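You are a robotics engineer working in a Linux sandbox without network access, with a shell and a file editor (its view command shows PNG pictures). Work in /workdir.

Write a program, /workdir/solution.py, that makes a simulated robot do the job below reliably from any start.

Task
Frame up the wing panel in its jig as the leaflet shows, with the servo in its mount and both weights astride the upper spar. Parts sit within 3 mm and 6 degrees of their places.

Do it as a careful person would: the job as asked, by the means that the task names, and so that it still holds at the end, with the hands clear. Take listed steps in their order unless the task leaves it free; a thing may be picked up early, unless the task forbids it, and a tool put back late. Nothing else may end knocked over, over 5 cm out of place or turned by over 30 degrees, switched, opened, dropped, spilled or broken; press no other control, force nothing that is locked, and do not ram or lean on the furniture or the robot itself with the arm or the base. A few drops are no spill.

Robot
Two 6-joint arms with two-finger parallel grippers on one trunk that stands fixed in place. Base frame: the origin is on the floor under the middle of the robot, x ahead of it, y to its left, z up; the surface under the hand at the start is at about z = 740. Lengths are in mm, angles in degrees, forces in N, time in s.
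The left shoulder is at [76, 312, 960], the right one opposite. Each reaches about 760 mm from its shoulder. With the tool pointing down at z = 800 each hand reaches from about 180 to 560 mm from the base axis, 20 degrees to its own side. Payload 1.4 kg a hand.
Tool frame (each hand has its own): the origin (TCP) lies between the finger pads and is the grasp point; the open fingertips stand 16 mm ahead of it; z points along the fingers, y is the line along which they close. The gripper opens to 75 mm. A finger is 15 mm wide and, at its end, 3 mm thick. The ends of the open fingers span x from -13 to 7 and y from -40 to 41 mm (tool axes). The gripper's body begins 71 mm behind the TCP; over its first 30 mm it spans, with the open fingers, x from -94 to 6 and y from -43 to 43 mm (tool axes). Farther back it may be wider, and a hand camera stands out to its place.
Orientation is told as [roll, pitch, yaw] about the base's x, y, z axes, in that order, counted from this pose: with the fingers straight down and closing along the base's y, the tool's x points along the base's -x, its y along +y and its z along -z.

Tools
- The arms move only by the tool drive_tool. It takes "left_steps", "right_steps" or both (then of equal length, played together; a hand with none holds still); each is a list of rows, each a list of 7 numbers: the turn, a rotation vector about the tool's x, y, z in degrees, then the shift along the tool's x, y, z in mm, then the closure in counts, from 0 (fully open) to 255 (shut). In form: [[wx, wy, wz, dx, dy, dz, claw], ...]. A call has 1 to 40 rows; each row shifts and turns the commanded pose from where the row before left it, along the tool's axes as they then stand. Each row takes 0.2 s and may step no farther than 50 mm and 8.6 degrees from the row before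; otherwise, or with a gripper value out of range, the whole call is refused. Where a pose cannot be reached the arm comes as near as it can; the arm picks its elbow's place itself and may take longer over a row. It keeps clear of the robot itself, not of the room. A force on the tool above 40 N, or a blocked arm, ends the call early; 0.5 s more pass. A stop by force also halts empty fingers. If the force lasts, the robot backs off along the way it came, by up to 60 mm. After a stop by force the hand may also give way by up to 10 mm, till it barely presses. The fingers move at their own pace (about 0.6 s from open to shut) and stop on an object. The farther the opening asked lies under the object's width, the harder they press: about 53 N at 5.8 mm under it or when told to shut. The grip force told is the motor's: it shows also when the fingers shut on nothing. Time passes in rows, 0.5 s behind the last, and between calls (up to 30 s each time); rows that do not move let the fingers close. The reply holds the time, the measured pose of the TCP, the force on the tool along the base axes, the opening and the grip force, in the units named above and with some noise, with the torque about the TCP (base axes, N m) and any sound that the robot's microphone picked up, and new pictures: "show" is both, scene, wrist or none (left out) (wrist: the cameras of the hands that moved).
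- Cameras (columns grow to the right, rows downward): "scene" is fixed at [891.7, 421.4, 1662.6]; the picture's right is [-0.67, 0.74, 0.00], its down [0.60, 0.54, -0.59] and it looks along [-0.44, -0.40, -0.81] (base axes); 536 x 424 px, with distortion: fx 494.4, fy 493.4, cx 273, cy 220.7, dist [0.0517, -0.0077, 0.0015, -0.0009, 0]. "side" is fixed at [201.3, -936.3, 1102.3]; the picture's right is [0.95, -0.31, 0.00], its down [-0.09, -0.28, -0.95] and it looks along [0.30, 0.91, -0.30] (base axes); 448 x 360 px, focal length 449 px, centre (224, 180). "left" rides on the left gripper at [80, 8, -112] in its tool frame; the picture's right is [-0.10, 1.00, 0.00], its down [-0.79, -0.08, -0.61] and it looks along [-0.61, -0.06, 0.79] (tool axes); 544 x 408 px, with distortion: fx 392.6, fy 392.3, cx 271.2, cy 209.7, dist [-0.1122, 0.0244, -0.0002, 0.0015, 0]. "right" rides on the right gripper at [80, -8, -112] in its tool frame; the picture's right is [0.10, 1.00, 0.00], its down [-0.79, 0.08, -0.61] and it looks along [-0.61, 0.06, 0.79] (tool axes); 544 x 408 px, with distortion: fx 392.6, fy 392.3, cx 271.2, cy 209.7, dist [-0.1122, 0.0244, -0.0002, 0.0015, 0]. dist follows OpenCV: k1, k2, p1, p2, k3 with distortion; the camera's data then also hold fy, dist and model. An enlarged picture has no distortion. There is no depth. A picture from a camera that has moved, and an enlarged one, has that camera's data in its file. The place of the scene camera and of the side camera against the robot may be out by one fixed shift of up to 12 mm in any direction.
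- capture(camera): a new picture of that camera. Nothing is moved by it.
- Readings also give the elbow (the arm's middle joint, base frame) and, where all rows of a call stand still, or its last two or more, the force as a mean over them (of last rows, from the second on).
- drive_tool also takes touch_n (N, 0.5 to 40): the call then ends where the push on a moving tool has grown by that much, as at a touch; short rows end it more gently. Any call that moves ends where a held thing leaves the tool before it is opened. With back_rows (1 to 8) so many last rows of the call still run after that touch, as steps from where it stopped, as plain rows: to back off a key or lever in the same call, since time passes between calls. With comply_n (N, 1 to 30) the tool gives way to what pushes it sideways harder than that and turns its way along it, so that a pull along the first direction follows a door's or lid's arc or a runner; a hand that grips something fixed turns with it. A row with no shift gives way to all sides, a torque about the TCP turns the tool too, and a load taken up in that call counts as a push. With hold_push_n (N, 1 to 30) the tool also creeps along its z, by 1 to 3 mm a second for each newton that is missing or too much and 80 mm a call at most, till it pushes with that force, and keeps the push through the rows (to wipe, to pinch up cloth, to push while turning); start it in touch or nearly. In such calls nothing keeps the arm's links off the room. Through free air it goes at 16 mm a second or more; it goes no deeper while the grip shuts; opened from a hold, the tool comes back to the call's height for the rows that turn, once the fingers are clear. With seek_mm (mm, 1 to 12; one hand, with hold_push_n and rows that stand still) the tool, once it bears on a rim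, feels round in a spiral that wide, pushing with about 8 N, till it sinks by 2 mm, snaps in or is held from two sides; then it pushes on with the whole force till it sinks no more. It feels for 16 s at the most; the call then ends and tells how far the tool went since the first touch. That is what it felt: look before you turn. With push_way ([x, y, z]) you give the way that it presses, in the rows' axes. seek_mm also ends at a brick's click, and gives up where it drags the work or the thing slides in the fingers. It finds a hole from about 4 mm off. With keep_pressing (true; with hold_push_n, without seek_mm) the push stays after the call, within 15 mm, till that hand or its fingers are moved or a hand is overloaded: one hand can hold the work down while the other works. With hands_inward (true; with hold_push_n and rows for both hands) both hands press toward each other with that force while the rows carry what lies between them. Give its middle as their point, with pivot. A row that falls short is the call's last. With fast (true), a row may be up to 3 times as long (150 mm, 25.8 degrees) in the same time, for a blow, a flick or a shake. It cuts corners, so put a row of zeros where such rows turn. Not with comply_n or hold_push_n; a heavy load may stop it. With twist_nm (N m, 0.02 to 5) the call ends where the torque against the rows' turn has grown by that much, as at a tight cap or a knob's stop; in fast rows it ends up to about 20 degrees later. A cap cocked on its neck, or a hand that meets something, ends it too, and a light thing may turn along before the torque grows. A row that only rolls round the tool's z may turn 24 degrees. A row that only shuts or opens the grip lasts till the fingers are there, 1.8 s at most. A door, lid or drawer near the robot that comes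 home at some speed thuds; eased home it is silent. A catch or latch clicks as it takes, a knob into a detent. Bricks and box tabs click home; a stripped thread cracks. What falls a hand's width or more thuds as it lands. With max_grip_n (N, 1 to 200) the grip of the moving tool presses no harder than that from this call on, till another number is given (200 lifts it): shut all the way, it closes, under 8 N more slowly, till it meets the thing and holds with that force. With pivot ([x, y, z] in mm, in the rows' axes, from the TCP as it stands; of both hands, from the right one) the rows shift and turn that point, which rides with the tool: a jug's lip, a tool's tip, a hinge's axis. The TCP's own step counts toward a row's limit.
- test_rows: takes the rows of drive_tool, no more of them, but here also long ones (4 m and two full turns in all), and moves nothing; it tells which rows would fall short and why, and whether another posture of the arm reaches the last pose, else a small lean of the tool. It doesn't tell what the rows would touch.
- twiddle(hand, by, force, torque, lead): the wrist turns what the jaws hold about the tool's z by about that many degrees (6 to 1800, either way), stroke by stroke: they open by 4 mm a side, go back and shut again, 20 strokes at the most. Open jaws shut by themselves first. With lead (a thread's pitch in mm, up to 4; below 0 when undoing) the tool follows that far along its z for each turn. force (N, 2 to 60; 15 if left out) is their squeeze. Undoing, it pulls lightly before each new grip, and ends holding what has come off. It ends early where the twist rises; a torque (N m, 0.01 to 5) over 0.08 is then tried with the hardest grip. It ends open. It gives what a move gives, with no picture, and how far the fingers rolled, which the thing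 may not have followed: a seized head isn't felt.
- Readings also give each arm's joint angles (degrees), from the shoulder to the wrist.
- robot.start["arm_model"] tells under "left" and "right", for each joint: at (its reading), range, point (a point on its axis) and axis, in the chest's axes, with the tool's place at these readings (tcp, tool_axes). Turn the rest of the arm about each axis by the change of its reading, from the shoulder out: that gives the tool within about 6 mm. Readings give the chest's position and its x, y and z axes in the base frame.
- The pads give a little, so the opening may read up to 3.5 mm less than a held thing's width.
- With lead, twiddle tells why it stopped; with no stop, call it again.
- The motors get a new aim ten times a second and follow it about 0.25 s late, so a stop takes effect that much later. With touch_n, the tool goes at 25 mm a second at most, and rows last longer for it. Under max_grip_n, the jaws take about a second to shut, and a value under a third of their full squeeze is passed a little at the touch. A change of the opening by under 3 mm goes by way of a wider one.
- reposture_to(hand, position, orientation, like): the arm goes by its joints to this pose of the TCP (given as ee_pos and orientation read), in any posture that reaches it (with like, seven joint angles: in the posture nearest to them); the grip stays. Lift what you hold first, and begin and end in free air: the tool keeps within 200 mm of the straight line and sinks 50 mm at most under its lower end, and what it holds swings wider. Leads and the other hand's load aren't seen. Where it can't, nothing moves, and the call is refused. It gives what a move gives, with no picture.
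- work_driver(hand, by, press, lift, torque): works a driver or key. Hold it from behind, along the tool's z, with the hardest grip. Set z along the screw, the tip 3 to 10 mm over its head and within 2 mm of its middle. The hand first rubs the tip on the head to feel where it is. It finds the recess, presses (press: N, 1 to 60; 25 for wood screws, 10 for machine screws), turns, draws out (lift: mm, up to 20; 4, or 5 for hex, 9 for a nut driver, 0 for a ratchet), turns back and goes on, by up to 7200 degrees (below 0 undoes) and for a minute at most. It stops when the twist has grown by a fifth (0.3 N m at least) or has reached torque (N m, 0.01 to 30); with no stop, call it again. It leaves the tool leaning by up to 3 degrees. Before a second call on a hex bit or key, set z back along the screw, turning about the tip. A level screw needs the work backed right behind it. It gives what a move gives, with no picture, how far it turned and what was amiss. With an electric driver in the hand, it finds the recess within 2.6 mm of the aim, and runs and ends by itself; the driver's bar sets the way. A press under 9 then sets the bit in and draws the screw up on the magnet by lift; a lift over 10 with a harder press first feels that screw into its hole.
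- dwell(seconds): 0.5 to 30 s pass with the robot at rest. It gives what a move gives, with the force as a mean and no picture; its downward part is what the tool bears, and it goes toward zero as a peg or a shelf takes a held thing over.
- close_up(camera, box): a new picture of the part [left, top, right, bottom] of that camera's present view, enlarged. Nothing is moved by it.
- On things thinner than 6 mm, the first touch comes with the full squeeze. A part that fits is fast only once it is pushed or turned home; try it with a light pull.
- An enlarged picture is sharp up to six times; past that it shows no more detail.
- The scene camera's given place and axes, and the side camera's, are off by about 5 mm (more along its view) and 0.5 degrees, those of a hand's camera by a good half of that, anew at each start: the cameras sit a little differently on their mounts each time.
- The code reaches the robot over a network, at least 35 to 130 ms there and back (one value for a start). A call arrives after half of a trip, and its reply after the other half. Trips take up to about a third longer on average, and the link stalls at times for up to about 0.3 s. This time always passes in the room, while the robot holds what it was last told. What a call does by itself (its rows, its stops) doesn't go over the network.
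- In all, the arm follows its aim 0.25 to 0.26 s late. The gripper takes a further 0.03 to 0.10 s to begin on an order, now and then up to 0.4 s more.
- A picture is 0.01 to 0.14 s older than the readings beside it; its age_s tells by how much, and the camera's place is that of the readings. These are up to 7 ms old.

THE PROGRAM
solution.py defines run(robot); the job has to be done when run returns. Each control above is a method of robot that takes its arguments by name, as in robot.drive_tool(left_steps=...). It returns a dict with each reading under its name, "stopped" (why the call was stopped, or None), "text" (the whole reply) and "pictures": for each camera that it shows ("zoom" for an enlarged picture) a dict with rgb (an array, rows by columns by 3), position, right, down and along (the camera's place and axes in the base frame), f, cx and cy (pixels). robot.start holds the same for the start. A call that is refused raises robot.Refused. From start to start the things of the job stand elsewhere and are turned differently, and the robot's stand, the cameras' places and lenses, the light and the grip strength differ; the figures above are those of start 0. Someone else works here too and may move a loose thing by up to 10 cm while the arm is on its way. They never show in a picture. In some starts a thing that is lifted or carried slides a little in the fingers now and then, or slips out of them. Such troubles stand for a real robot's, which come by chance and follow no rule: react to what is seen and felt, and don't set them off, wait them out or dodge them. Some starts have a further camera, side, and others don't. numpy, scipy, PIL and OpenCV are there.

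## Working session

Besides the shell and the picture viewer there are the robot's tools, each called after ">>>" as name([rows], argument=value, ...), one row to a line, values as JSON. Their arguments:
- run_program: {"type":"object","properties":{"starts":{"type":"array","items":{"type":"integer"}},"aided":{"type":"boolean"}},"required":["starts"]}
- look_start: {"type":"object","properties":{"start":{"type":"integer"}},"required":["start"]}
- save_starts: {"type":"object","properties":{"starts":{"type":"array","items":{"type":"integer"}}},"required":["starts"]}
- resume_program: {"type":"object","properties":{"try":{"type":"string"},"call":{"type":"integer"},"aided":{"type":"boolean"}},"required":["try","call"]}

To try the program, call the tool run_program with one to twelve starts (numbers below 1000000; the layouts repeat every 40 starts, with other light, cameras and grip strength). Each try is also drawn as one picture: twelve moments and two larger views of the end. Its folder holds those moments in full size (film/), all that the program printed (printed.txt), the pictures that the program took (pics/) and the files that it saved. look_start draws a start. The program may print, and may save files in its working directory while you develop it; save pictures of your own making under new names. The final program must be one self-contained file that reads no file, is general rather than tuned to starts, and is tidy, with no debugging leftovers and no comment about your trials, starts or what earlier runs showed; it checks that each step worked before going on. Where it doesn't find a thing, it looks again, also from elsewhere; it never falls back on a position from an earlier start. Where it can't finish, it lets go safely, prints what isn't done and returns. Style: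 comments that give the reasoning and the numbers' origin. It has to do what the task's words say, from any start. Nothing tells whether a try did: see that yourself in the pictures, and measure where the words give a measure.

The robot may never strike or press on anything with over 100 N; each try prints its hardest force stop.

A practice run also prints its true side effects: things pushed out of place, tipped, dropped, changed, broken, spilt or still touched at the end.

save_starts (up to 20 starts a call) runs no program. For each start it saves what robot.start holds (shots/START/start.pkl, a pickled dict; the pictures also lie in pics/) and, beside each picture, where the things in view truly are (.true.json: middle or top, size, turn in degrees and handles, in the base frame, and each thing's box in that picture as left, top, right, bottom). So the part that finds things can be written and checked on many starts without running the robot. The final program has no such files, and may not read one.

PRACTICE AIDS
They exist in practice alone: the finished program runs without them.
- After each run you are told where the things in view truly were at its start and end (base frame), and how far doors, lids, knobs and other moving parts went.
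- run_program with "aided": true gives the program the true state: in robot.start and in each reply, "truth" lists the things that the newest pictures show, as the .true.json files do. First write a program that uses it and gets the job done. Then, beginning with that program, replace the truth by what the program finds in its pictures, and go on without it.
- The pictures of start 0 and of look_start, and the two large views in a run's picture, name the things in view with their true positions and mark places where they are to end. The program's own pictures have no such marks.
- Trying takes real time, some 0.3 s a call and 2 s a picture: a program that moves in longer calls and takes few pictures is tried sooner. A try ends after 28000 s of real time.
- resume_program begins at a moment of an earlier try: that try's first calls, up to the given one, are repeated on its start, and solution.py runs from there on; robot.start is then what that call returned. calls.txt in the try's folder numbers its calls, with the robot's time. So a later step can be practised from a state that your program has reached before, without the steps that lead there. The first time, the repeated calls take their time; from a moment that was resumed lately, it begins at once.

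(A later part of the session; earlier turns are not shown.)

```bash
cd /workdir && cat src/50_arm.py
```

```text
# ======================================================================================
# Moving.  Friction acts joint by joint, so the arms are steered in joint space.
# ======================================================================================

SAFE_Z = 60.                             # 15 mm over the tallest thing in the finished panel


class Trouble(Exception):
    """A step did not go as planned."""


class Missing(Trouble):
    """A step cannot be done, so trying again is no use."""


class Unreachable(Trouble):
    """A pose is out of reach; nothing has moved."""


class Arm:
    """One arm.  Poses given to it are true poses of the tool in the jig's frame."""

    LAG = np.array([.12, .5, .25, .25, .2, .12])   # degrees by which friction makes a joint trail its aim
    STIFFNESS = np.array([80., 80., 80., 10., 10., 10.]) * DEG      # N m a degree, from pressing on the bench

    def __init__(self, robot, side, calibration):
        start = robot.start
        self.robot, self.side, self.calibration = robot, side, calibration
        self.sign = 1 if side == 'left' else -1      # of y on this arm's side
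        self.chain = Chain(start['arm_model'][side], np.array([0., 0., start['chest position'][2]]).round())
        self.q = np.array(start[side + '_joint angles'])[JOINTS]
        self.aim = self.note(start)        # the commanded pose, from which the next row steps
        self.aimed = self.q.copy()
        self.leads = np.array([-self.LAG, self.LAG])      # of the aim over each joint, falling and rising
        self.lens = start['pictures'][side]
        self.mount = inv(self.aim) @ View(self.lens).told
        self.claw, self.load, self.move, self.parked = 0, None, None, False

    def note(self, reply):
        read = at(*reply[self.side + '_ee_pos'], *reply[self.side + '_orientation']) @ pose(TOOL_DOWN)
        q = self.chain.solve(read, np.array(reply[self.side + '_joint angles'])[JOINTS])[0]
        self.calibration.drift(self.side, abs(q - self.q).max())
        self.q, self.opening = q, reply[self.side + '_gripper_width']
        return read

    def tool(self, q=None):
        q = self.calibration.true_joints(self.side, self.chain, self.q if q is None else q)
        return inv(self.calibration.jig) @ self.chain.pose(q)

    def camera_mount(self):
        return self.mount @ from_twist(self.calibration.part(self.side, Calibration.MOUNT))

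    def joints_for(self, T, near=None):
        """The readings at which the tool truly has this pose, or None if it is out of reach."""
        q, miss = self.chain.solve(self.calibration.jig @ T, near)
        if miss > .2:
            return None
        reading = q
        for _ in range(2):
            reading = reading + q - self.calibration.true_joints(self.side, self.chain, reading)
        return reading

    def ease(self, T):
        """Degrees to spare at this pose; below zero if it is out of reach, or by the wall or the parked arm."""
        place = apply(self.calibration.jig, T[:3, 3])
        barred = (np.linalg.norm(place - self.chain.points[1]) > 740 or apply(T, BODY_POINTS)[:, 1].max() > TABLE_Y[1] - 15
                  or T[1, 3] * self.sign < -250)
        q = None if barred else self.joints_for(T)
        return -9. if q is None else self.chain.ease(q)

    def headroom(self, T, floor=SAFE_Z, load=None):
        """By how much the hand and its load pass over the floor, the robot's chest and the leaflet."""
        points = apply(T, HAND_OUTLINE if load is None else np.vstack([HAND_OUTLINE, load]))
        in_base = apply(self.calibration.jig, points)
        over_chest = np.where(in_base[:, 0] < CHEST_FRONT + 12, in_base[:, 2] - CHEST_TOP - 15, 1e3)
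        over_leaflet = np.where(abs(points[:, 1]) < 250, points[:, 2] - TABLE_Z - 2.4 * (points[:, 0] - 185), 1e3)
        return min(points[:, 2].min() - floor, over_chest.min(), over_leaflet.min())

    def raised(self, T):
        """The pose, lifted as far as it needs for travelling with the present load."""
        load = None if self.load is None else apply(self.load.T, self.load.kind.outline)
        return shifted(T, UP * max(0, -self.headroom(T, load=load)))

    def play(self, aims, claw=None, **options):
        """Drives through joint aims, one row each; claw: one count, or one for each aim."""
        self.parked, rows = False, []
        for q, self.claw in zip(aims, np.broadcast_to(self.claw if claw is None else claw, len(aims))):
            T = self.chain.pose(q)
            distance, angle = gap(self.aim, T)
            for left in range(int(max(distance / 48, angle / 8)) + 1, 0, -1):      # a row's limits
                step = to_twist(inv(self.aim) @ T) / left
                turn_by, shift = (step[:3] / DEG).round(2), step[3:].round(1)      # the robot takes no finer steps
                self.aim = self.aim @ pose(turn(turn_by * DEG), shift)
                rows.append([*turn_by.tolist(), *shift.tolist(), int(self.claw)])
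        self.aimed = np.array(aims[-1])
        for first in range(0, len(rows), 40):
            reply = self.robot.drive_tool(**{self.side + '_steps': rows[first:first + 40]}, **options)
            read = self.note(reply)
            if reply['stopped'] or first + 40 >= len(rows) and gap(read, self.aim)[0] > 35:
                # The rest was not played: the command now stands about where the tool is.
                self.aim, self.aimed = read, self.q.copy()
                raise Trouble(f'the {self.side} arm stopped short: {reply["stopped"]}')

    def strain(self, q, force):
        """Degrees by which the aims must lie beyond the joints to bear the load and push with a force (N).

        The wrist is far softer than the arm, so merely aiming deeper would also push sideways.
        """
        T, J = self.chain.jacobian(q)
        force = force + UP * 9.81 * (self.load.kind.kg if self.load else 0)
        return force @ T[:3, :3] @ (J[3:] - cross_matrix(FINGERTIP[:3, 3]) @ J[:3]) / DEG / 1e3 / self.STIFFNESS

    def follow(self, path, claw=None, free=True, forces=None):
        """Plays a path with each joint's aim led by its friction lag; in free air it learns these leads."""
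        aims, where, turned = [], self.q.copy(), self.q.copy()
        lead, sense = np.clip(self.aimed - self.q - self.strain(self.q, 0), *self.leads), np.zeros(6)
        for q, force in zip(path, np.zeros(len(path)) if forces is None else forces):
            moves = abs(q - where) > .05
            turned = np.where(moves & (np.sign(q - where) != sense), where, turned)
            sense, where = np.where(moves, np.sign(q - where), sense), np.where(moves, q, where)
            lead = np.choose(sense.astype(int) + 1, (self.leads[0], lead, self.leads[1]))
            aims.append(where + lead + self.strain(q, force))
        self.play(aims, claw)
        if free:                           # a stop scatters by 0.15 degrees, so each one counts for a fifth
            miss = np.clip(where - self.q, -.5, .5) * (abs(where - turned) > .3)
            self.leads += miss * np.where(np.array([[-1], [1]]) == sense, .2, .07)
            self.leads.sort(0)

    def line(self, start, T, pace):
        """Joints from the start joints along a straight line to a pose; pace: mm a row."""
        A, path = self.tool(start), [start]
        twist, rows = to_twist(inv(A) @ T), int(gap(A, T)[0] / pace) + 1
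        for share in np.arange(1, rows + 1) / rows:
            path.append(self.joints_for(A @ from_twist(twist * share), path[-1]))
            if path[-1] is None:
                raise Unreachable(f'the {self.side} arm cannot reach {T[:3, 3].round()}')
        return path[1:]

    def crossing(self, start, goal, pace):
        """Joints for the way between two raised postures.

        The tool turns as the joints do, which keeps them in range.  Its point goes in a straight
        line, under an arch where the hand or its load needs one.
        """
        A, B = self.tool(start), self.tool(goal)
        distance, angle = gap(A, B)
        rows = int(np.ceil(max(distance / pace, max(angle, abs(goal - start).max()) / 5) * 1.5 + .5))
        shares = .5 - .5 * np.cos(np.pi * np.arange(1, rows) / rows)
        joints = [start + (goal - start) * share for share in shares]
        poses = [pose(self.tool(q)[:3, :3], A[:3, 3] + (B - A)[:3, 3] * share) for q, share in zip(joints, shares)]
        lifts = [self.raised(T)[2, 3] - T[2, 3] for T in poses]
        arch = [max(lift - 15 * abs(i - k) for k, lift in enumerate(lifts)) for i in range(len(lifts))]
        on_line = [self.joints_for(shifted(T, UP * lift), q) for T, lift, q in zip(poses, arch, joints)]
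        return [q if found is None else found for q, found in zip(joints, on_line)] + [goal]

    def travel(self, T, opening=None):
        """Straight up, across, and straight down to the pose."""
        top = self.joints_for(self.raised(T))
        if top is None:
            raise Unreachable(f'the {self.side} arm cannot reach {T[:3, 3].round()}')
        here = self.tool()
        lift = self.raised(here)[2, 3] - here[2, 3]
        path = self.line(self.q, shifted(here, min(lift, 12) * UP), 3)      # gently out of a clip or from between parts
        path += self.line(path[-1], self.raised(here), 12) if lift > 12 else []
        clear = len(path)                  # the fingers change their opening only from here on
        path += self.crossing(path[-1], top, 40 if self.load is None else 30)
        path += self.line(top, shifted(T, 4 * UP), 10) if self.raised(T)[2, 3] > T[2, 3] + 4 else []
        path += self.line(path[-1], T, 2.1)
        self.follow(path, [self.claw] * clear + [self.claw_for(opening)] * (len(path) - clear))

    def slide(self, T, pace=3., opening=None, free=True):
        """A short, straight and slow move."""
        self.follow(self.line(self.q, T, pace), self.claw_for(opening), free)

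    def back_off(self):
        self.follow(self.route([shifted(self.tool(), 15 * UP), shifted(self.tool(), 30 * UP)], 4))

    def route(self, poses, pace):
        """Joints along straight lines through poses."""
        path = [self.q]
        for T in poses:
            path += self.line(path[-1], T, pace)
        return path[1:]

    def claw_for(self, opening):
        """The gripper's counts for an opening, as measured; None keeps it as it is."""
        if opening is None:
            return self.claw
        return int(round(np.interp(opening, (0, 12.3, 28, 51.1, 75), (255, 215, 160, 80, 0))))

    def rest(self, claw, **options):
        """Moves the fingers only.  With each aim in the middle of its friction band, the hand does not creep."""
        self.play([self.q + self.leads.mean(0)] * 3, claw, **options)

    def grip(self):
        """25 N holds a weight ten times over and spares the balsa."""
        try:
            self.rest(255, max_grip_n=25)
        except Trouble:                    # the first touch on a thin part is hard, and may stop the fingers
            self.rest(255, max_grip_n=25)

    def release(self, opening):
        self.load = None
        self.rest(self.claw_for(opening))
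        if self.opening > opening + 2:     # the fingers swing wide at first, and may have shut on a clip
            self.rest(self.claw_for(self.opening + 6))

    def park(self):
        """Out of the other arm's way, with the camera looking between the open fingers at the jig from the side."""
        if not self.parked:
            self.travel(at(-150, 400 * self.sign, 170, 0, -40, -43 * self.sign) @ pose(TOOL_DOWN),
                        75 if self.load is None else None)
            self.parked = True
```

```bash
cd /workdir && cat src/60_cell.py
```

```text
# ======================================================================================
# The work cell: what lies where, and looking at it with the hands' cameras.
# ======================================================================================

class Thing:
    """A part.  Its pose T is in the jig's frame, in the tool's while a hand holds it, and None while it is lost."""

    def __init__(self, kind, T=None):
        self.kind, self.T = kind, T
        self.holder, self.placed, self.last_seen, self.hints = None, False, None, []

    def where(self):
        return self.T if self.holder is None else self.holder.tool() @ self.T

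    def middle(self):
        return apply(self.where(), self.kind.middle)

    def square(self):
        """The pads square a held part up and centre it; it can only slide and turn between them."""
        nominal = self.holder.move.grasp.tool @ FINGERTIP
        slid = to_twist(inv(nominal) @ inv(self.T) @ FINGERTIP) * (0, 1, 0, 1, 0, 1)
        self.T = FINGERTIP @ inv(nominal @ from_twist(slid))

    def lose(self, *hints):
        """Forgets the pose; hints are poses in which the part may well be found."""
        self.last_seen, self.hints = self.middle(), list(hints)
        if self.holder is not None:
            self.holder.load = None
        self.T, self.holder, self.placed = None, None, False


class Shot:
    """A hand camera's picture, with the camera's pose in the jig's frame and that pose's covariance."""

    def __init__(self, arm, zoom=1., toward=(0., 0.)):
        height, width = arm.lens['rgb'].shape[:2]
        half = np.array([width, height]) / 2 / zoom
        middle = np.clip(np.array(toward) * arm.lens['f'] + (arm.lens['cx'], arm.lens['cy']),
                         half, (width, height) - half)
        frame = np.r_[middle - half, middle + half].round().astype(int).tolist()
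        self.arm, self.view = arm, View(arm.robot.close_up(camera=arm.side, box=frame)['pictures']['zoom'])
        arm.q = arm.chain.solve(self.view.told @ inv(arm.mount), arm.q)[0]
        self.refresh()

    def refresh(self):
        calibration = self.arm.calibration
        self.T, self.H = calibration.camera(self.arm.side, self.arm.chain, self.arm.mount, self.arm.q)
        self.cov = self.H @ calibration.cov @ self.H.T

    def pixels(self, points):
        return self.view.project(apply(inv(self.T), points))

    def ground(self, pixels, z):
        """Where the rays through pixels meet the level z."""
        rays = self.view.rays(pixels) @ self.T[:3, :3].T
        return self.T[:3, 3] + rays * (z - self.T[2, 3]) / np.minimum(rays[..., 2:], -.05)


class Relief:
    """The height of solids round a point, as drawn from far above at two pixels a millimetre."""

    def __init__(self, things, middle):
        far = 1e5
        view = View(dict(rgb=np.zeros((720, 720, 3)), f=2 * far, cx=360, cy=360, position=(*middle[:2], far),
                         right=(1, 0, 0), down=(0, -1, 0), along=(0, 0, -1)))
        nearness = Drawing(view, [(solid, inv(view.told) @ T) for solid, T in things], -UP).nearness
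        self.middle = np.array(middle[:2])
        self.grown = {0: np.maximum(far - 1 / np.maximum(nearness, .5 / far), TABLE_Z).astype(np.float32)}

    def under(self, points, margin=0.):
        """The greatest height within the margin round each point; with a negative margin, the least."""
        if margin not in self.grown:
            size = int(4 * abs(margin)) + 1
            self.grown[margin] = (cv2.dilate if margin > 0 else cv2.erode)(self.grown[0], np.ones((size, size)))
        cells = np.clip((points[..., :2] - self.middle) * (2, -2) + 360.5, 0, 719).astype(int)
        return self.grown[margin][cells[..., 1], cells[..., 0]]

    def clearance(self, points, margin=0.):
        return (points[..., 2] - self.under(points, margin)).min(-1)

    def settled(self, kind, T):
        """A part's pose after it has been rocked, by 3 mm at its ends at most, to where it lies lowest."""
        def dropped(P):
            return shifted(P, -UP * self.clearance(apply(P, kind.surface), -1))

        middle, corners = apply(T, kind.middle), apply(T, kind.corners)
        axes = np.array([long_axis(corners), np.cross(UP, long_axis(corners))])
        per_mm = axes / np.maximum(np.ptp(corners @ axes[::-1].T, axis=0) / 2, 18)[:, None]
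        for step in 1.2, .9, .5, .25, .15:
            T = min((swung(T, middle, way @ per_mm * step) for way in product((0, -1, 1), repeat=2)),
                    key=lambda P: apply(dropped(P), kind.middle)[2])
        return dropped(T)

    def slides(self, points, ray):
        """The shifts along a downward ray that lay points on the relief, shortest first.

        There are two where it is unsure whether the points meet a step or pass it.
        """
        shifts = np.arange(-80, 80, .25)[:, None] * ray / np.linalg.norm(ray)
        on, past = (np.argmax(np.r_[self.clearance(points + shifts[:-1, None], margin) <= 0, True]) for margin in (-1, -6))
        return sorted(shifts[[on, past] if past > on + 24 else [on]], key=np.linalg.norm)


def floored(information, degrees, mm):
    """Information that claims no more than this accuracy."""
    return np.linalg.solve(np.eye(6) + information @ spread(degrees, mm), information)


def likelier(plain, other):
    """Of two sightings the plainer one, unless the other explains clearly more."""
    return other if other.merit() > plain.merit() + 8 + .05 * plain.count else plain


class Cell:
    def __init__(self, robot):
        self.calibration = Calibration()
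        self.arms = self.left, self.right = [Arm(robot, side, self.calibration) for side in ('left', 'right')]
        self.things = []

    def other(self, arm):
        return self.left if arm is self.right else self.right

    def take_turn(self, arm):
        """The arms work one at a time, and the idle one looks on."""
        if not self.other(arm).parked:
            self.other(arm).park()
            self.look(self.other(arm), 1.8, (0, 0, 0))      # its close-ups need a good first guess
        return arm

    def lying(self, without=None):
        return [(t.kind.solid, t.T) for t in self.things if t.T is not None and not t.holder and t is not without]

    def relief(self, middle, without=None):
        return Relief([(JIG, np.eye(4)), (MAT, np.eye(4))] + self.lying(without), middle)

    def backdrop(self, shot, without=None, camera=None):
        """All that is known to be about, but for one thing or the jig, as the camera sees it."""
        into = inv(shot.T if camera is None else camera)
        bench = [(MAT, np.eye(4)), (CHEST, inv(self.calibration.jig))] + [(JIG, np.eye(4))] * (without is not JIG)
        things = [(solid, into @ T) for solid, T in bench + self.lying(without)]
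        for arm in self.arms:
            tool = inv(shot.T) @ arm.tool()
            things += [(fingers_solid(arm.opening), tool), (WRIST, tool)]
            if arm.load is not None and arm.load is not without:
                things.append((arm.load.kind.solid, tool @ arm.load.T))
        return Drawing(shot.view, things, into[:3, 2])

    def learn_from_jig(self, shot):
        """Corrects the calibration by what the picture shows of the jig; False if it shows too little."""
        seen, view = inv(shot.T), shot.view
        cov = carried(shot.T, shot.cov) + spread(.03, .15)
        best = Sighting(seen, cov)
        if np.trace(shot.cov[3:, 3:]) < 12 ** 2:
            best = track(self.backdrop(shot, JIG), JIG, seen, 2 * cov)
        if not best.good(.6, 60):          # too far out for the edges: begin with the blue clips
            red, blue, light = view.hues()
            spots = np.array([patch.mean(0) for patch in blobs((blue - red > .55) & (light > 25), 6)])
            if len(spots) >= 6:
                for T in match_spots(view, spots, CLIPS, seen, 1.5 * cov + carried(shot.T, spread(1, 2))):
                    other = track(self.backdrop(shot, JIG, inv(T)), JIG, T, spread(.7, 1.5))
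                    best = max(best, other, key=Sighting.merit) if best.count else other
        if not best.good(.6, 60):
            return False
        information = floored(best.information, .03, .1)
        back = adjoint(inv(best.T))
        self.calibration.update(shot.H, to_twist(seen @ inv(best.T)), back.T @ information @ back)
        shot.refresh()
        return True

    def learn_from_fingers(self, arm):
        """Finds the open fingers in the hand's own camera, which tells how that camera sits on the hand."""
        shot, seen = Shot(arm, 2., (0, .08)), inv(arm.camera_mount())
        backdrop = Drawing(shot.view, [(WRIST, seen)], shot.T[2, :3])
        best = track(backdrop, fingers_solid(arm.opening, 'black'), seen, spread(.5, 2.5))
        if best.good(.6, 80):
            H, back = np.zeros_like(shot.H), adjoint(inv(best.T))
            H[:, self.calibration.first[arm.side] + Calibration.MOUNT] = np.eye(6)
            self.calibration.update(H, to_twist(seen @ inv(best.T)), back.T @ floored(best.information, 1, .2) @ back)
        return best.good(.6, 80)

    def look(self, arm, zoom=1., toward=None):
        """A picture, enlarged toward a point of the jig's frame if one is given."""
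        if toward is not None:
            toward = apply(inv(arm.tool() @ arm.camera_mount()), toward)
        shot = Shot(arm, zoom, (0., 0.) if toward is None else toward[:2] / toward[2])
        shot.sees_jig = self.learn_from_jig(shot)
        if not shot.sees_jig and zoom > 1 and self.look(arm).sees_jig:      # the whole view may show it
            shot.sees_jig = True
            shot.refresh()
        if not shot.sees_jig:              # away from the postures it has learnt, the calibration is 2 to 4 mm out
            shot.cov = shot.cov + spread(.5, 1.5)
        return shot

    def vantage(self, point, distance, yaws, lean=-10):
        """An arm, and a pose from which its camera has the point above the fingers; earlier yaws are preferred."""
        options = [(abs(pitch - lean) / 20 + rank / 2 + arm.parked, arm, yaw, pitch) for arm in self.arms
                   for rank, yaw in enumerate(yaws) for pitch in range(-40, 41, 10)]
        for _, arm, yaw, pitch in sorted(options, key=lambda option: option[0]):
            spot = apply(arm.mount, distance * np.array([0, -.26, .965]))
            T = at(*point, yaw=yaw) @ at(pitch=pitch) @ pose(TOOL_DOWN) @ at(*-spot)
            eye, target = apply(self.calibration.jig, [(T @ arm.mount)[:3, 3], point])
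            past_chest = np.interp(CHEST_TOP, (target[2], eye[2]), (target[0], eye[0])) > CHEST_FRONT + 25
            if past_chest and arm.headroom(T) > -10 and arm.ease(T) > 4:
                return arm, T
        raise Unreachable(f'no hand can look at {np.round(point)}')

    def look_at(self, point, distance, zoom=1., yaws=(0, 30, -30, 60, -60, 90, -90), lean=-10):
        arm, T = self.vantage(point, distance, yaws, lean)
        self.take_turn(arm).travel(T, 0)
        return self.look(arm, zoom, point)

    def look_over(self, thing, again=False):
        """A close look at a lying part, from a side that shows its length; again: from another side."""
        if isinstance(thing.kind, Strip):
            across = (heading(thing.T) + 90) % 180 - 90
            return self.look_at(thing.middle(), 275, 1, across + np.array([0, 15, -15, 180]), -25 if again else -10)
        side = 1 if (thing.middle()[1] > 0) != again else -1
        return self.look_at(thing.middle(), 230, 1.4, side * np.array([35, 20, -35, 50, -20]))

    def sight(self, shot, backdrop, kind, T, cov):
        """Tracks a part expected at T in the jig's frame, allowing for the camera's own uncertainty."""
        seen = inv(shot.T) @ T
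        sighting = track(backdrop, kind.solid, seen, cov + carried(inv(seen), shot.cov))
        sighting.T = shot.T @ sighting.T
        return sighting

    def rests(self, shot, thing, T):
        """A picture tells a small part's distance poorly, so it is slid along the line of sight until it rests."""
        middle = apply(T, thing.kind.middle)
        slides = self.relief(middle, thing).slides(apply(T, thing.kind.surface), middle - shot.T[:3, 3])
        return [shifted(T, slide) for slide in slides]

    def settle(self, shot, thing, T):
        """The nearest pose in which a part that seems to be at T is at rest.  Ribs stand only in their clips."""
        T = self.rests(shot, thing, T)[0]
        return T if isinstance(thing.kind, Rib) else self.relief(apply(T, thing.kind.middle), thing).settled(thing.kind, T)

    def locate(self, shot, thing, share=.5):
        """Updates a lying part's pose; False if it isn't seen about where it was."""
        kind, backdrop = thing.kind, self.backdrop(shot, thing)
        if isinstance(kind, Block):        # it may have been pushed about, but it cannot hover
            resting = self.relief(thing.middle(), thing).settled(kind, thing.T)
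            pushed = carried(inv(resting) @ at(*thing.middle()), spread([4, 4, 6], [3.5, 3.5, 1]))
            sighting = likelier(*(self.sight(shot, backdrop, kind, resting, cov) for cov in (kind.LYING, pushed)))
        else:
            # A rib seen edge-on tells little of its height, so it is taken to stand as it did if that fits.
            sighting = self.sight(shot, backdrop, kind, thing.T, kind.LYING)
            if not sighting.good(share):
                sighting = likelier(sighting, self.sight(shot, backdrop, kind, thing.T, kind.ASKEW))
        if sighting.good(share):
            thing.T = sighting.T
            if isinstance(kind, Block) and shot.sees_jig:
                rested = self.rests(shot, thing, thing.T)[0]
                thing.T = rested if gap(rested, thing.T)[0] < 5 else thing.T
        return sighting.good(share)

    def locate_at(self, shot, thing, place):
        """Likewise for a part that should be in a place, but may have stayed on its guides."""
        kind, backdrop = thing.kind, self.backdrop(shot, thing)
        sighting = likelier(self.sight(shot, backdrop, kind, place.T, kind.SEATED),
                            self.sight(shot, backdrop, kind, thing.T, kind.ASKEW))
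        if sighting.good(.6, 40):
            thing.T = self.settle(shot, thing, sighting.T) if isinstance(kind, Block) and not place.guided else sighting.T
        return sighting.good(.6, 40)

    def look_on(self, arm, thing):
        """The idle hand's picture of a part, enlarged as far as leaves a margin round it."""
        onlooker = self.other(arm)
        eye, middle = (onlooker.tool() @ onlooker.camera_mount())[:3, 3], thing.middle()
        sideways = np.cross(UP, middle - eye) / np.linalg.norm((middle - eye)[:2])
        width = np.ptp(apply(thing.where(), thing.kind.corners) @ sideways)
        return self.look(onlooker, np.clip(1.38 * np.linalg.norm(middle - eye) / max(width + 110, 190), 1.5, 5), middle)

    def sight_load(self, shot, thing, covs, told):
        """Fits the held part; covs and told (what to keep of the correction) are twists about the fingertips."""
        T, tips = thing.where(), thing.holder.tool() @ FINGERTIP
        backdrop = self.backdrop(shot, thing)
        sighting = reduce(likelier, [track(backdrop, thing.kind.solid, inv(shot.T) @ T, carried(inv(T) @ tips, cov))
                                     for cov in covs])
        if sighting.good(.5, 15):
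            slip = to_twist(inv(tips) @ shot.T @ sighting.T @ inv(T) @ tips) * told
            thing.T = FINGERTIP @ from_twist(slip) @ inv(FINGERTIP) @ thing.T
        return sighting.good(.5, 15)

    def watch_load(self, arm, from_side=True):
        """Updates the pose of the hand and of the part in it.

        The hand's own camera looks along the pads, so it tells how the part lies across them.
        How the part has slid between them shows only from the side.
        """
        thing, across = arm.load, np.array([1, 0, 1, 0, 1, 0])
        thing.square()
        skew = spread([thing.kind.SKEW, 2, thing.kind.SKEW], [1.5, .5, 1.5])
        seen = self.sight_load(self.look(arm), thing, [skew], across)
        if from_side:
            slides = [spread([.1, degrees, .1], [mm, .15, mm]) for degrees, mm in ((1.5, 1.2), (8, 5))]
            seen |= self.sight_load(self.look_on(arm, thing), thing, slides, 1 - across)
            if not seen:
                raise Trouble(f'the {thing.kind.name} is not seen in the fingers')

    def find_jig(self):
        """Both hands look at the jig from a few sides, which gives its place and the errors of their joints."""
        calibration = self.calibration
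        self.left.park()
        for x, y in (340, -110), (380, -20), (300, -200), (420, -150), (280, 30):
            self.right.travel(inv(calibration.jig) @ at(x, y, 960) @ pose(TOOL_DOWN), 36)
            if self.look(self.right).sees_jig:
                break
        else:
            raise Trouble('the jig was not found')
        for arm, looks in ((self.right, ((-60, -30, 80, 0), (-30, -50, 80, 70), (-90, -90, 130, -20))),
                           (self.left, ((-100, 150, 120, -15), (-70, 150, 90, -70), (-90, 120, 80, 10)))):
            seen, knows_fingers = 0, False
            for x, y, z, yaw in looks:
                if seen < 2 or not knows_fingers:
                    self.take_turn(arm).travel(at(x, y, z, 0, -15, yaw) @ pose(TOOL_DOWN), 36)
                    knows_fingers = knows_fingers or self.learn_from_fingers(arm)
                    seen += self.look(arm).sees_jig
            if not seen or not knows_fingers:
                raise Trouble(f'the {arm.side} camera could not be matched to the jig and the fingers')
```

```bash
cd /workdir && cat src/65_finding.py
```

```text
# ======================================================================================
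# Finding parts: first in the racks, else by colour anywhere on the bench.
# ======================================================================================

NEAR_STRIP = [(-165, y, MAT_Z) for y in (110, 330, -110, -330)] + [(-20, 500, MAT_Z)]      # where small parts tend to lie
ELSEWHERE = [(-30, y, MAT_Z) for y in (-530, -690, -310, 0, 310)] + [(110, y, MAT_Z) for y in (-520, -200, 200, 480)]
RING = np.array([(np.cos(a), np.sin(a), 0) for a in np.arange(12) * 30 * DEG])


def hue_masks(view):
    """Which pixels pass each colour test; the limits lie midway between the paints' measured hues."""
    red, blue, light = view.hues()
    around = cv2.medianBlur(np.clip(light, 0, 255).astype(np.uint8), 2 * int(view.f / 9) + 1)
    glaring = (view.smooth.max(2) > 238) & (light > 1.03 * around)
    masks = dict(red=(red > .5) & (blue > -.3), brass=(blue < np.where(glaring, -.04, -.6)) & (red < .45),
                 wood=red - blue > np.where(glaring, .02, .2))
    shadowed = grown(masks['red'] | masks['brass'], 4)
    masks['dark'] = (light < .55 * np.maximum(around, np.median(light))) & (abs(red) < .2) & (abs(blue) < .25) & ~shadowed
    return masks


def bare(backdrop, hue):
    """The pixels in which nothing known could have this hue."""
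    grounds = ('unknown', 'mat') + ('plate', 'blue', 'robot') * (hue != 'dark') + ('balsa', 'spruce') * (hue in ('dark', 'red'))
    return ~grown(~np.isin(backdrop.paint, [PAINT[paint] for paint in grounds]), 2)


def footprint(points):
    """The convex outline of points on a level, anticlockwise."""
    return cv2.convexHull(points[:, :2].astype(np.float32))[:, 0].astype(float)


def encloses(outline, points):
    outward = (np.roll(outline, -1, 0) - outline)[:, ::-1] * (1, -1)
    return (points[:, :2] @ outward.T <= (outline * outward).sum(1)).all(1)


class Finder(Cell):
    def __init__(self, robot):
        super().__init__(robot)
        self.leads = []                    # (hue, point, area) of patches that have not been looked into

    def patches(self, shot, hue, backdrop):
        """(points on the level just over the mat, area in mm2) of each patch of a hue that nothing known explains."""
        coloured, gaps = hue_masks(shot.view)[hue], int(shot.view.f / 150)
        new = grown(~grown(~(coloured & bare(backdrop, hue)), 1), 1)      # without specks and fringes
        joined = new = ~grown(~grown(new, gaps), gaps)
        for _ in range(int(shot.view.f / 30)):     # a part that lies on others stands out only between them
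            joined = grown(joined, 1) & (coloured | new)
        found = []
        for pixels in blobs(joined, 30):
            pixels = pixels[encloses(footprint(pixels[new[tuple(pixels.T[::-1])]]), pixels)]
            points = shot.ground(pixels, MAT_Z + 7)
            area = (apply(inv(shot.T), points)[:, 2] ** 3).sum() / shot.view.f ** 2 / (shot.T[2, 3] - MAT_Z - 7)
            if 50 < area < 20000:
                x, y, _ = points.mean(0)
                if TABLE_X[0] < x < TABLE_X[1] and TABLE_Y[0] < y < TABLE_Y[1]:
                    found.append((points[::len(points) // 300 + 1], area))
        return found

    def outline_guesses(self, shot, thing, backdrop, near):
        """(score, pose) pairs in which a long part's outline would cover the patch nearest to a point."""
        kind, patches = thing.kind, [patch for patch in self.patches(shot, thing.kind.hue, backdrop) if patch[1] > 150]
        if not patches:
            return []
        points, area = min(patches, key=lambda patch: np.linalg.norm(patch[0] - near, axis=1).min() - patch[1] / 50)
        centre, axis = points.mean(0), long_axis(points)
        level = np.median(self.relief(centre).under(centre + 16 * RING))
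        slope = np.degrees(np.arctan2(axis[1], axis[0])) + 90 * isinstance(kind, Strip)
        spots, scored = kind.solid.corners - kind.middle, []
        for rest, yaw in product(kind.RESTS, (slope, slope + 180)[:2 - kind.reversible]):
            R = (at(yaw=yaw) @ rest)[:3, :3]
            middle = shot.ground(shot.pixels(centre), level - (spots @ R[2]).min())
            outline = footprint(shot.ground(shot.pixels(middle + spots @ R.T), centre[2]))
            size = cv2.contourArea(outline.astype(np.float32))
            along, reach = points @ axis, outline @ axis[:2]
            # A patch may be cut short or joined to another, so the part may lie at either end of it.
            ends = along.min() - reach.min(), along.max() - reach.max()
            for shift in (np.mean(ends), *(ends if abs(ends[0] - ends[1]) > 12 else ())):
                inside = encloses(outline, points - shift * axis).mean() * area
                scored.append((inside / (area + size - inside), pose(R, middle + shift * axis) @ at(*-kind.middle)))
        return scored

    def swept_guesses(self, shot, thing, backdrop, near):
        """(score, pose) pairs for a block near a point, on any of its faces, and leaning where there is a step."""
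        kind, rings = thing.kind, self.relief(near).under(near + np.multiply.outer((18, 28, 40), RING))
        heights = rings[np.argmax(np.ptp(rings, axis=1) > 6)]
        downhill = -(heights - heights.mean()) @ RING
        axis = np.cross(UP, downhill) / max(np.linalg.norm(downhill), 1e-9)
        leans = (0, 13, 26, 39) if np.ptp(heights) > 6 else (0,)
        middle = shot.ground(shot.pixels(near), np.median(heights) + kind.size.min() / 2)
        poses = [inv(shot.T) @ pose(turn(axis * lean * DEG), middle) @ at(yaw=yaw) @ rest @ at(*-kind.middle)
                 for rest in kind.RESTS for lean in leans for yaw in range(0, 360 // (1 + kind.reversible), 10)]
        coloured = hue_masks(shot.view)[kind.hue] & bare(backdrop, kind.hue)
        return [(score, shot.T @ T) for score, T in sweep(backdrop, kind.solid, poses, coloured)]

    def guesses(self, shot, thing, backdrop, near):
        """The best few resting poses that differ from each other."""
        kind, distinct = thing.kind, []
        scored = (self.swept_guesses if isinstance(kind, Block) else self.outline_guesses)(shot, thing, backdrop, near)
        for _, T in sorted(scored, key=lambda item: -item[0]):
            if len(distinct) < kind.GUESSES and all(kind.differ(T, other, 8, 20) for other in distinct):
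                distinct.append(T)
        rested = [T for guess in distinct for T in self.rests(shot, thing, guess)]
        return rested if isinstance(kind, Block) else [self.sloped(shot, thing, T) for T in rested]

    def sloped(self, shot, thing, T):
        """A long part with one end let down as far as it will go."""
        middle, points = apply(T, thing.kind.middle), apply(T, thing.kind.surface)
        relief, across = self.relief(middle), np.cross(UP, long_axis(points))
        T = max((swung(T, middle, across * slope * DEG) for slope in np.arange(-12, 12.1, .5)),
                key=lambda P: relief.clearance(apply(P, thing.kind.surface), -1))
        return self.rests(shot, thing, T)[0]

    @staticmethod
    def fills(shot, backdrop, kind, T):
        """Any pair of edges may fit a strip, so an unexplained colour must lie between them and end there."""
        drawing = Drawing(shot.view, [(kind.solid, inv(shot.T) @ T)], backdrop.up, backdrop)
        coloured, ground, light = hue_masks(shot.view)[kind.hue], bare(backdrop, kind.hue), shot.view.smooth.mean(2)
        inside = drawing.face >= drawing.first
        around = grown(inside, 7) & ~grown(inside, 3) & ground
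        if isinstance(kind, Block):        # its shape tells enough, and gloss and shadows hide its hue
            return (inside & ground & coloured).sum() > .12 * inside.sum() and (around & coloured).sum() < .6 * around.sum()
        if ((inside & ground & coloured).sum() <= max(.3 * (inside & ground).sum(), .12 * inside.sum())
                or (around & coloured).sum() >= .3 * around.sum()):
            return False
        # A wooden floor beyond the bench has the hue of balsa, but lies in the shade.
        expected = np.exp(drawing.looks[drawing.face[inside], 1].mean()) * np.percentile(light[around], 75)
        return np.median(light[inside]) > .45 * expected

    def candidates(self, shot, thing, backdrop, near):
        """The poses near a point in which the part fits this picture fairly."""
        kind, found = thing.kind, []
        cov = carried(at(*kind.middle), kind.GUESSED)
        for T in self.guesses(shot, thing, backdrop, near):
            sighting = self.sight(shot, backdrop, kind, T, cov)
            if sighting.good(.4):
                sighting = self.sight(shot, backdrop, kind, self.rests(shot, thing, sighting.T)[0], cov / 9)
                if self.fills(shot, backdrop, kind, sighting.T):
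                    found.append(self.rests(shot, thing, sighting.T)[0])
        return found

    def identify(self, looks, thing, poses):
        """Of some poses, the one that fits some (shot, backdrop) pairs best, or None; and whether that is beyond doubt."""
        kind, rated = thing.kind, []
        for T in poses:
            sightings = [self.sight(*look, kind, T, carried(at(*kind.middle), kind.GUESSED / 9)) for look in looks]
            shot, best = max(zip(looks, sightings), key=lambda pair: pair[1].merit(2))
            rated.append((sum(sighting.merit(2) for sighting in sightings), best, shot[0]))
        merit, best, shot = max(rated, key=lambda item: item[0], default=(0, Sighting(None, None), None))
        if not best.good(.6, 60):
            return None, False
        rival = max([other[0] for other in rated if kind.differ(best.T, other[1].T, np.inf, 45)], default=0)
        return self.settle(shot, thing, best.T), best.good(.8) and merit - rival > .25 * best.count

    def look_into(self, kind, point, slope, T, side):
        """A close look at a patch with its long axis at some heading, or at the part if its pose T is roughly known."""
        if not isinstance(kind, Strip):
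            yaws = (0, 30, -30, 60, -60, 90, -90) if side == 0 else np.array([75, 100, 50, -75, -100]) * (-1) ** side
            return self.look_at(point, 220, 2.2 if isinstance(kind, Block) else 1.3, yaws, (-10, -10, -10, 25)[side])
        if side in (1, 2) and T is not None:       # which way round a strip lies shows best in its end
            end = (-1) ** side
            yaw = (heading(T) - 90 * end + 180) % 360 - 180
            return self.look_at(apply(T, (0, 150 * end, 4)), 200, 2.2, yaw + np.array([0, 20, -20, 40, -40]), -20)
        yaws = slope % 180 - 90 + np.array([0, 180, -180, 20, -20] if side % 2 == 0 else [180, -180, 30, -30])
        return self.look_at(point, 300, 1, yaws, -10 if side < 2 else -35)

    def inspect(self, thing, lead):
        """Looks closely at a patch, and from further sides while it is unsure how the part lies."""
        _, point, _, slope = lead
        looks, poses, T = [], [], None
        for side in range(4):
            try:
                shot = self.look_into(thing.kind, point, slope, T, side)
            except Unreachable:
                continue
            looks.append((shot, self.backdrop(shot)))
            poses += self.candidates(shot, thing, looks[-1][1], point)
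            T, sure = self.identify(looks, thing, poses)
            if T is not None:
                aimed, point = point, apply(T, thing.kind.middle)
                if sure and np.linalg.norm((point - aimed)[:2]) < 40:
                    break
            elif len(looks) > 1 and not poses:
                break
        thing.T = T
        return T is not None

    def survey(self, point):
        """Notes the unexplained patches round a point."""
        shot = self.look_at(point, 380, lean=0)
        backdrop = self.backdrop(shot)
        for hue in {thing.kind.hue for thing in self.things if thing.T is None}:
            for points, area in self.patches(shot, hue, backdrop):
                x, y, _ = long_axis(points)
                self.leads.append((hue, points.mean(0), area, np.degrees(np.arctan2(y, x))))

    def follow_leads(self, thing, least):
        """Looks into the patches of the part's hue that have at least this share of its size, largest first."""
        kind = thing.kind
        sides = np.sort(kind.size)
        fitting = [lead for lead in self.leads if lead[0] == kind.hue
                   and least * sides[0] * sides[2] < lead[2] < 5 * sides[1] * sides[2]]
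        for lead in sorted(fitting, key=lambda lead: -lead[2]):
            if any(lead is other for other in self.leads):
                found = self.inspect(thing, lead)
                merged = found and lead[2] > 2.3 * sides[1] * sides[2]      # two weights side by side
                self.leads = [other for other in self.leads if merged or other[0] != kind.hue
                              or np.linalg.norm(other[1] - lead[1]) > 25]
                if found:
                    return True
        return False

    def find(self, thing):
        """Searches the bench, beginning where the part was last seen."""
        while thing.hints:
            thing.T, seen = thing.hints.pop(), False
            try:
                seen = self.locate(self.look_over(thing), thing, .6)
            finally:
                thing.T = thing.T if seen else None
            if seen:
                return
        spots = NEAR_STRIP + ELSEWHERE if isinstance(thing.kind, Block) else ELSEWHERE + NEAR_STRIP
        if thing.last_seen is not None:
            x, y, _ = thing.last_seen
            spots = [(x + ahead, y, MAT_Z) for ahead in (20, -70, 110)] + sorted(spots, key=lambda spot: abs(spot[1] - y))
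            self.leads = []
        for spot in [None] + spots:
            try:
                if spot is not None:
                    self.survey(spot)
                if self.follow_leads(thing, .6):
                    return
            except Trouble as trouble:
                print(trouble)
        if not self.follow_leads(thing, .15):
            raise Missing(f'the {thing.kind.name} was not found')

    def stock_ribs(self):
        """Tells the ribs in their rack apart by their top edges; their sides reflect the neighbours' colours."""
        x = np.r_[-72:-62:3, -49:-33:3, 40:72:4]      # between the notches
        tops, found = np.c_[x, 0 * x, rib_height(x)], {}
        ribs = self.things = [Thing(BALSA_RIB, at(RACK_X, y, MAT_Z)) for y in RACK_SLOTS]
        for yaws in (-25, 0, 25), (25, 45, 0), (-50, -70):
            unsure = [rib for rib in ribs if rib not in found]
            if unsure:
                shot = self.look_at((20, np.mean([rib.T[1, 3] for rib in unsure]), 0), 270, yaws=yaws)
                hues, paint = np.dstack(shot.view.hues()), self.backdrop(shot).paint
                for rib in unsure:
                    column, row = np.clip(shot.pixels(apply(rib.T, tops)).round(), 0, np.array(paint.shape[::-1]) - 1).astype(int).T
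                    samples = hues[row, column][paint[row, column] == PAINT['balsa']]
                    if len(samples) >= 10:
                        red, blue, light = np.median(samples, 0)
                        if red - blue > .2 or light > 1.2 * np.median(hues[paint == PAINT['mat'], 2]):
                            found[rib] = red, blue, light
        self.things = list(found)
        if found:
            # Plywood is warmer than the palest balsa by 0.4 or more; orange is twice as yellow for its red as brown.
            red, blue, light = np.array(list(found.values())).T
            warm, yellow = red - blue > (red - blue).min() + .26, -blue * light / (red - red.min() + .3)
            for i in np.flatnonzero(warm):
                self.things[i].kind = ORANGE_RIB if yellow[i] ** 2 > yellow[warm].min() * yellow[warm].max() else BROWN_RIB

    def stock_strips(self):
        """Tries each kind of strip on each lane of their rack."""
        shot = self.look_at((-120, np.mean(LANES), 0), 270)
        backdrop = self.backdrop(shot)
        for y in LANES:
            T = at(LANE_X, y, LANE_Z, yaw=90)
            tries = [(self.sight(shot, backdrop, kind, T, kind.LYING), kind)
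                     for kind in (SPRUCE_SPAR, CARBON_SPAR, LEADING_EDGE, TRAILING_EDGE)]
            sighting, kind = max(tries, key=lambda item: item[0].share * item[0].good())
            if sighting.good():
                self.things.append(Thing(kind, sighting.T))

    def take_stock(self):
        self.stock_ribs()
        self.stock_strips()
        for kind, count in KIT.items():
            self.things += [Thing(kind) for _ in range(count - sum(thing.kind is kind for thing in self.things))]
```

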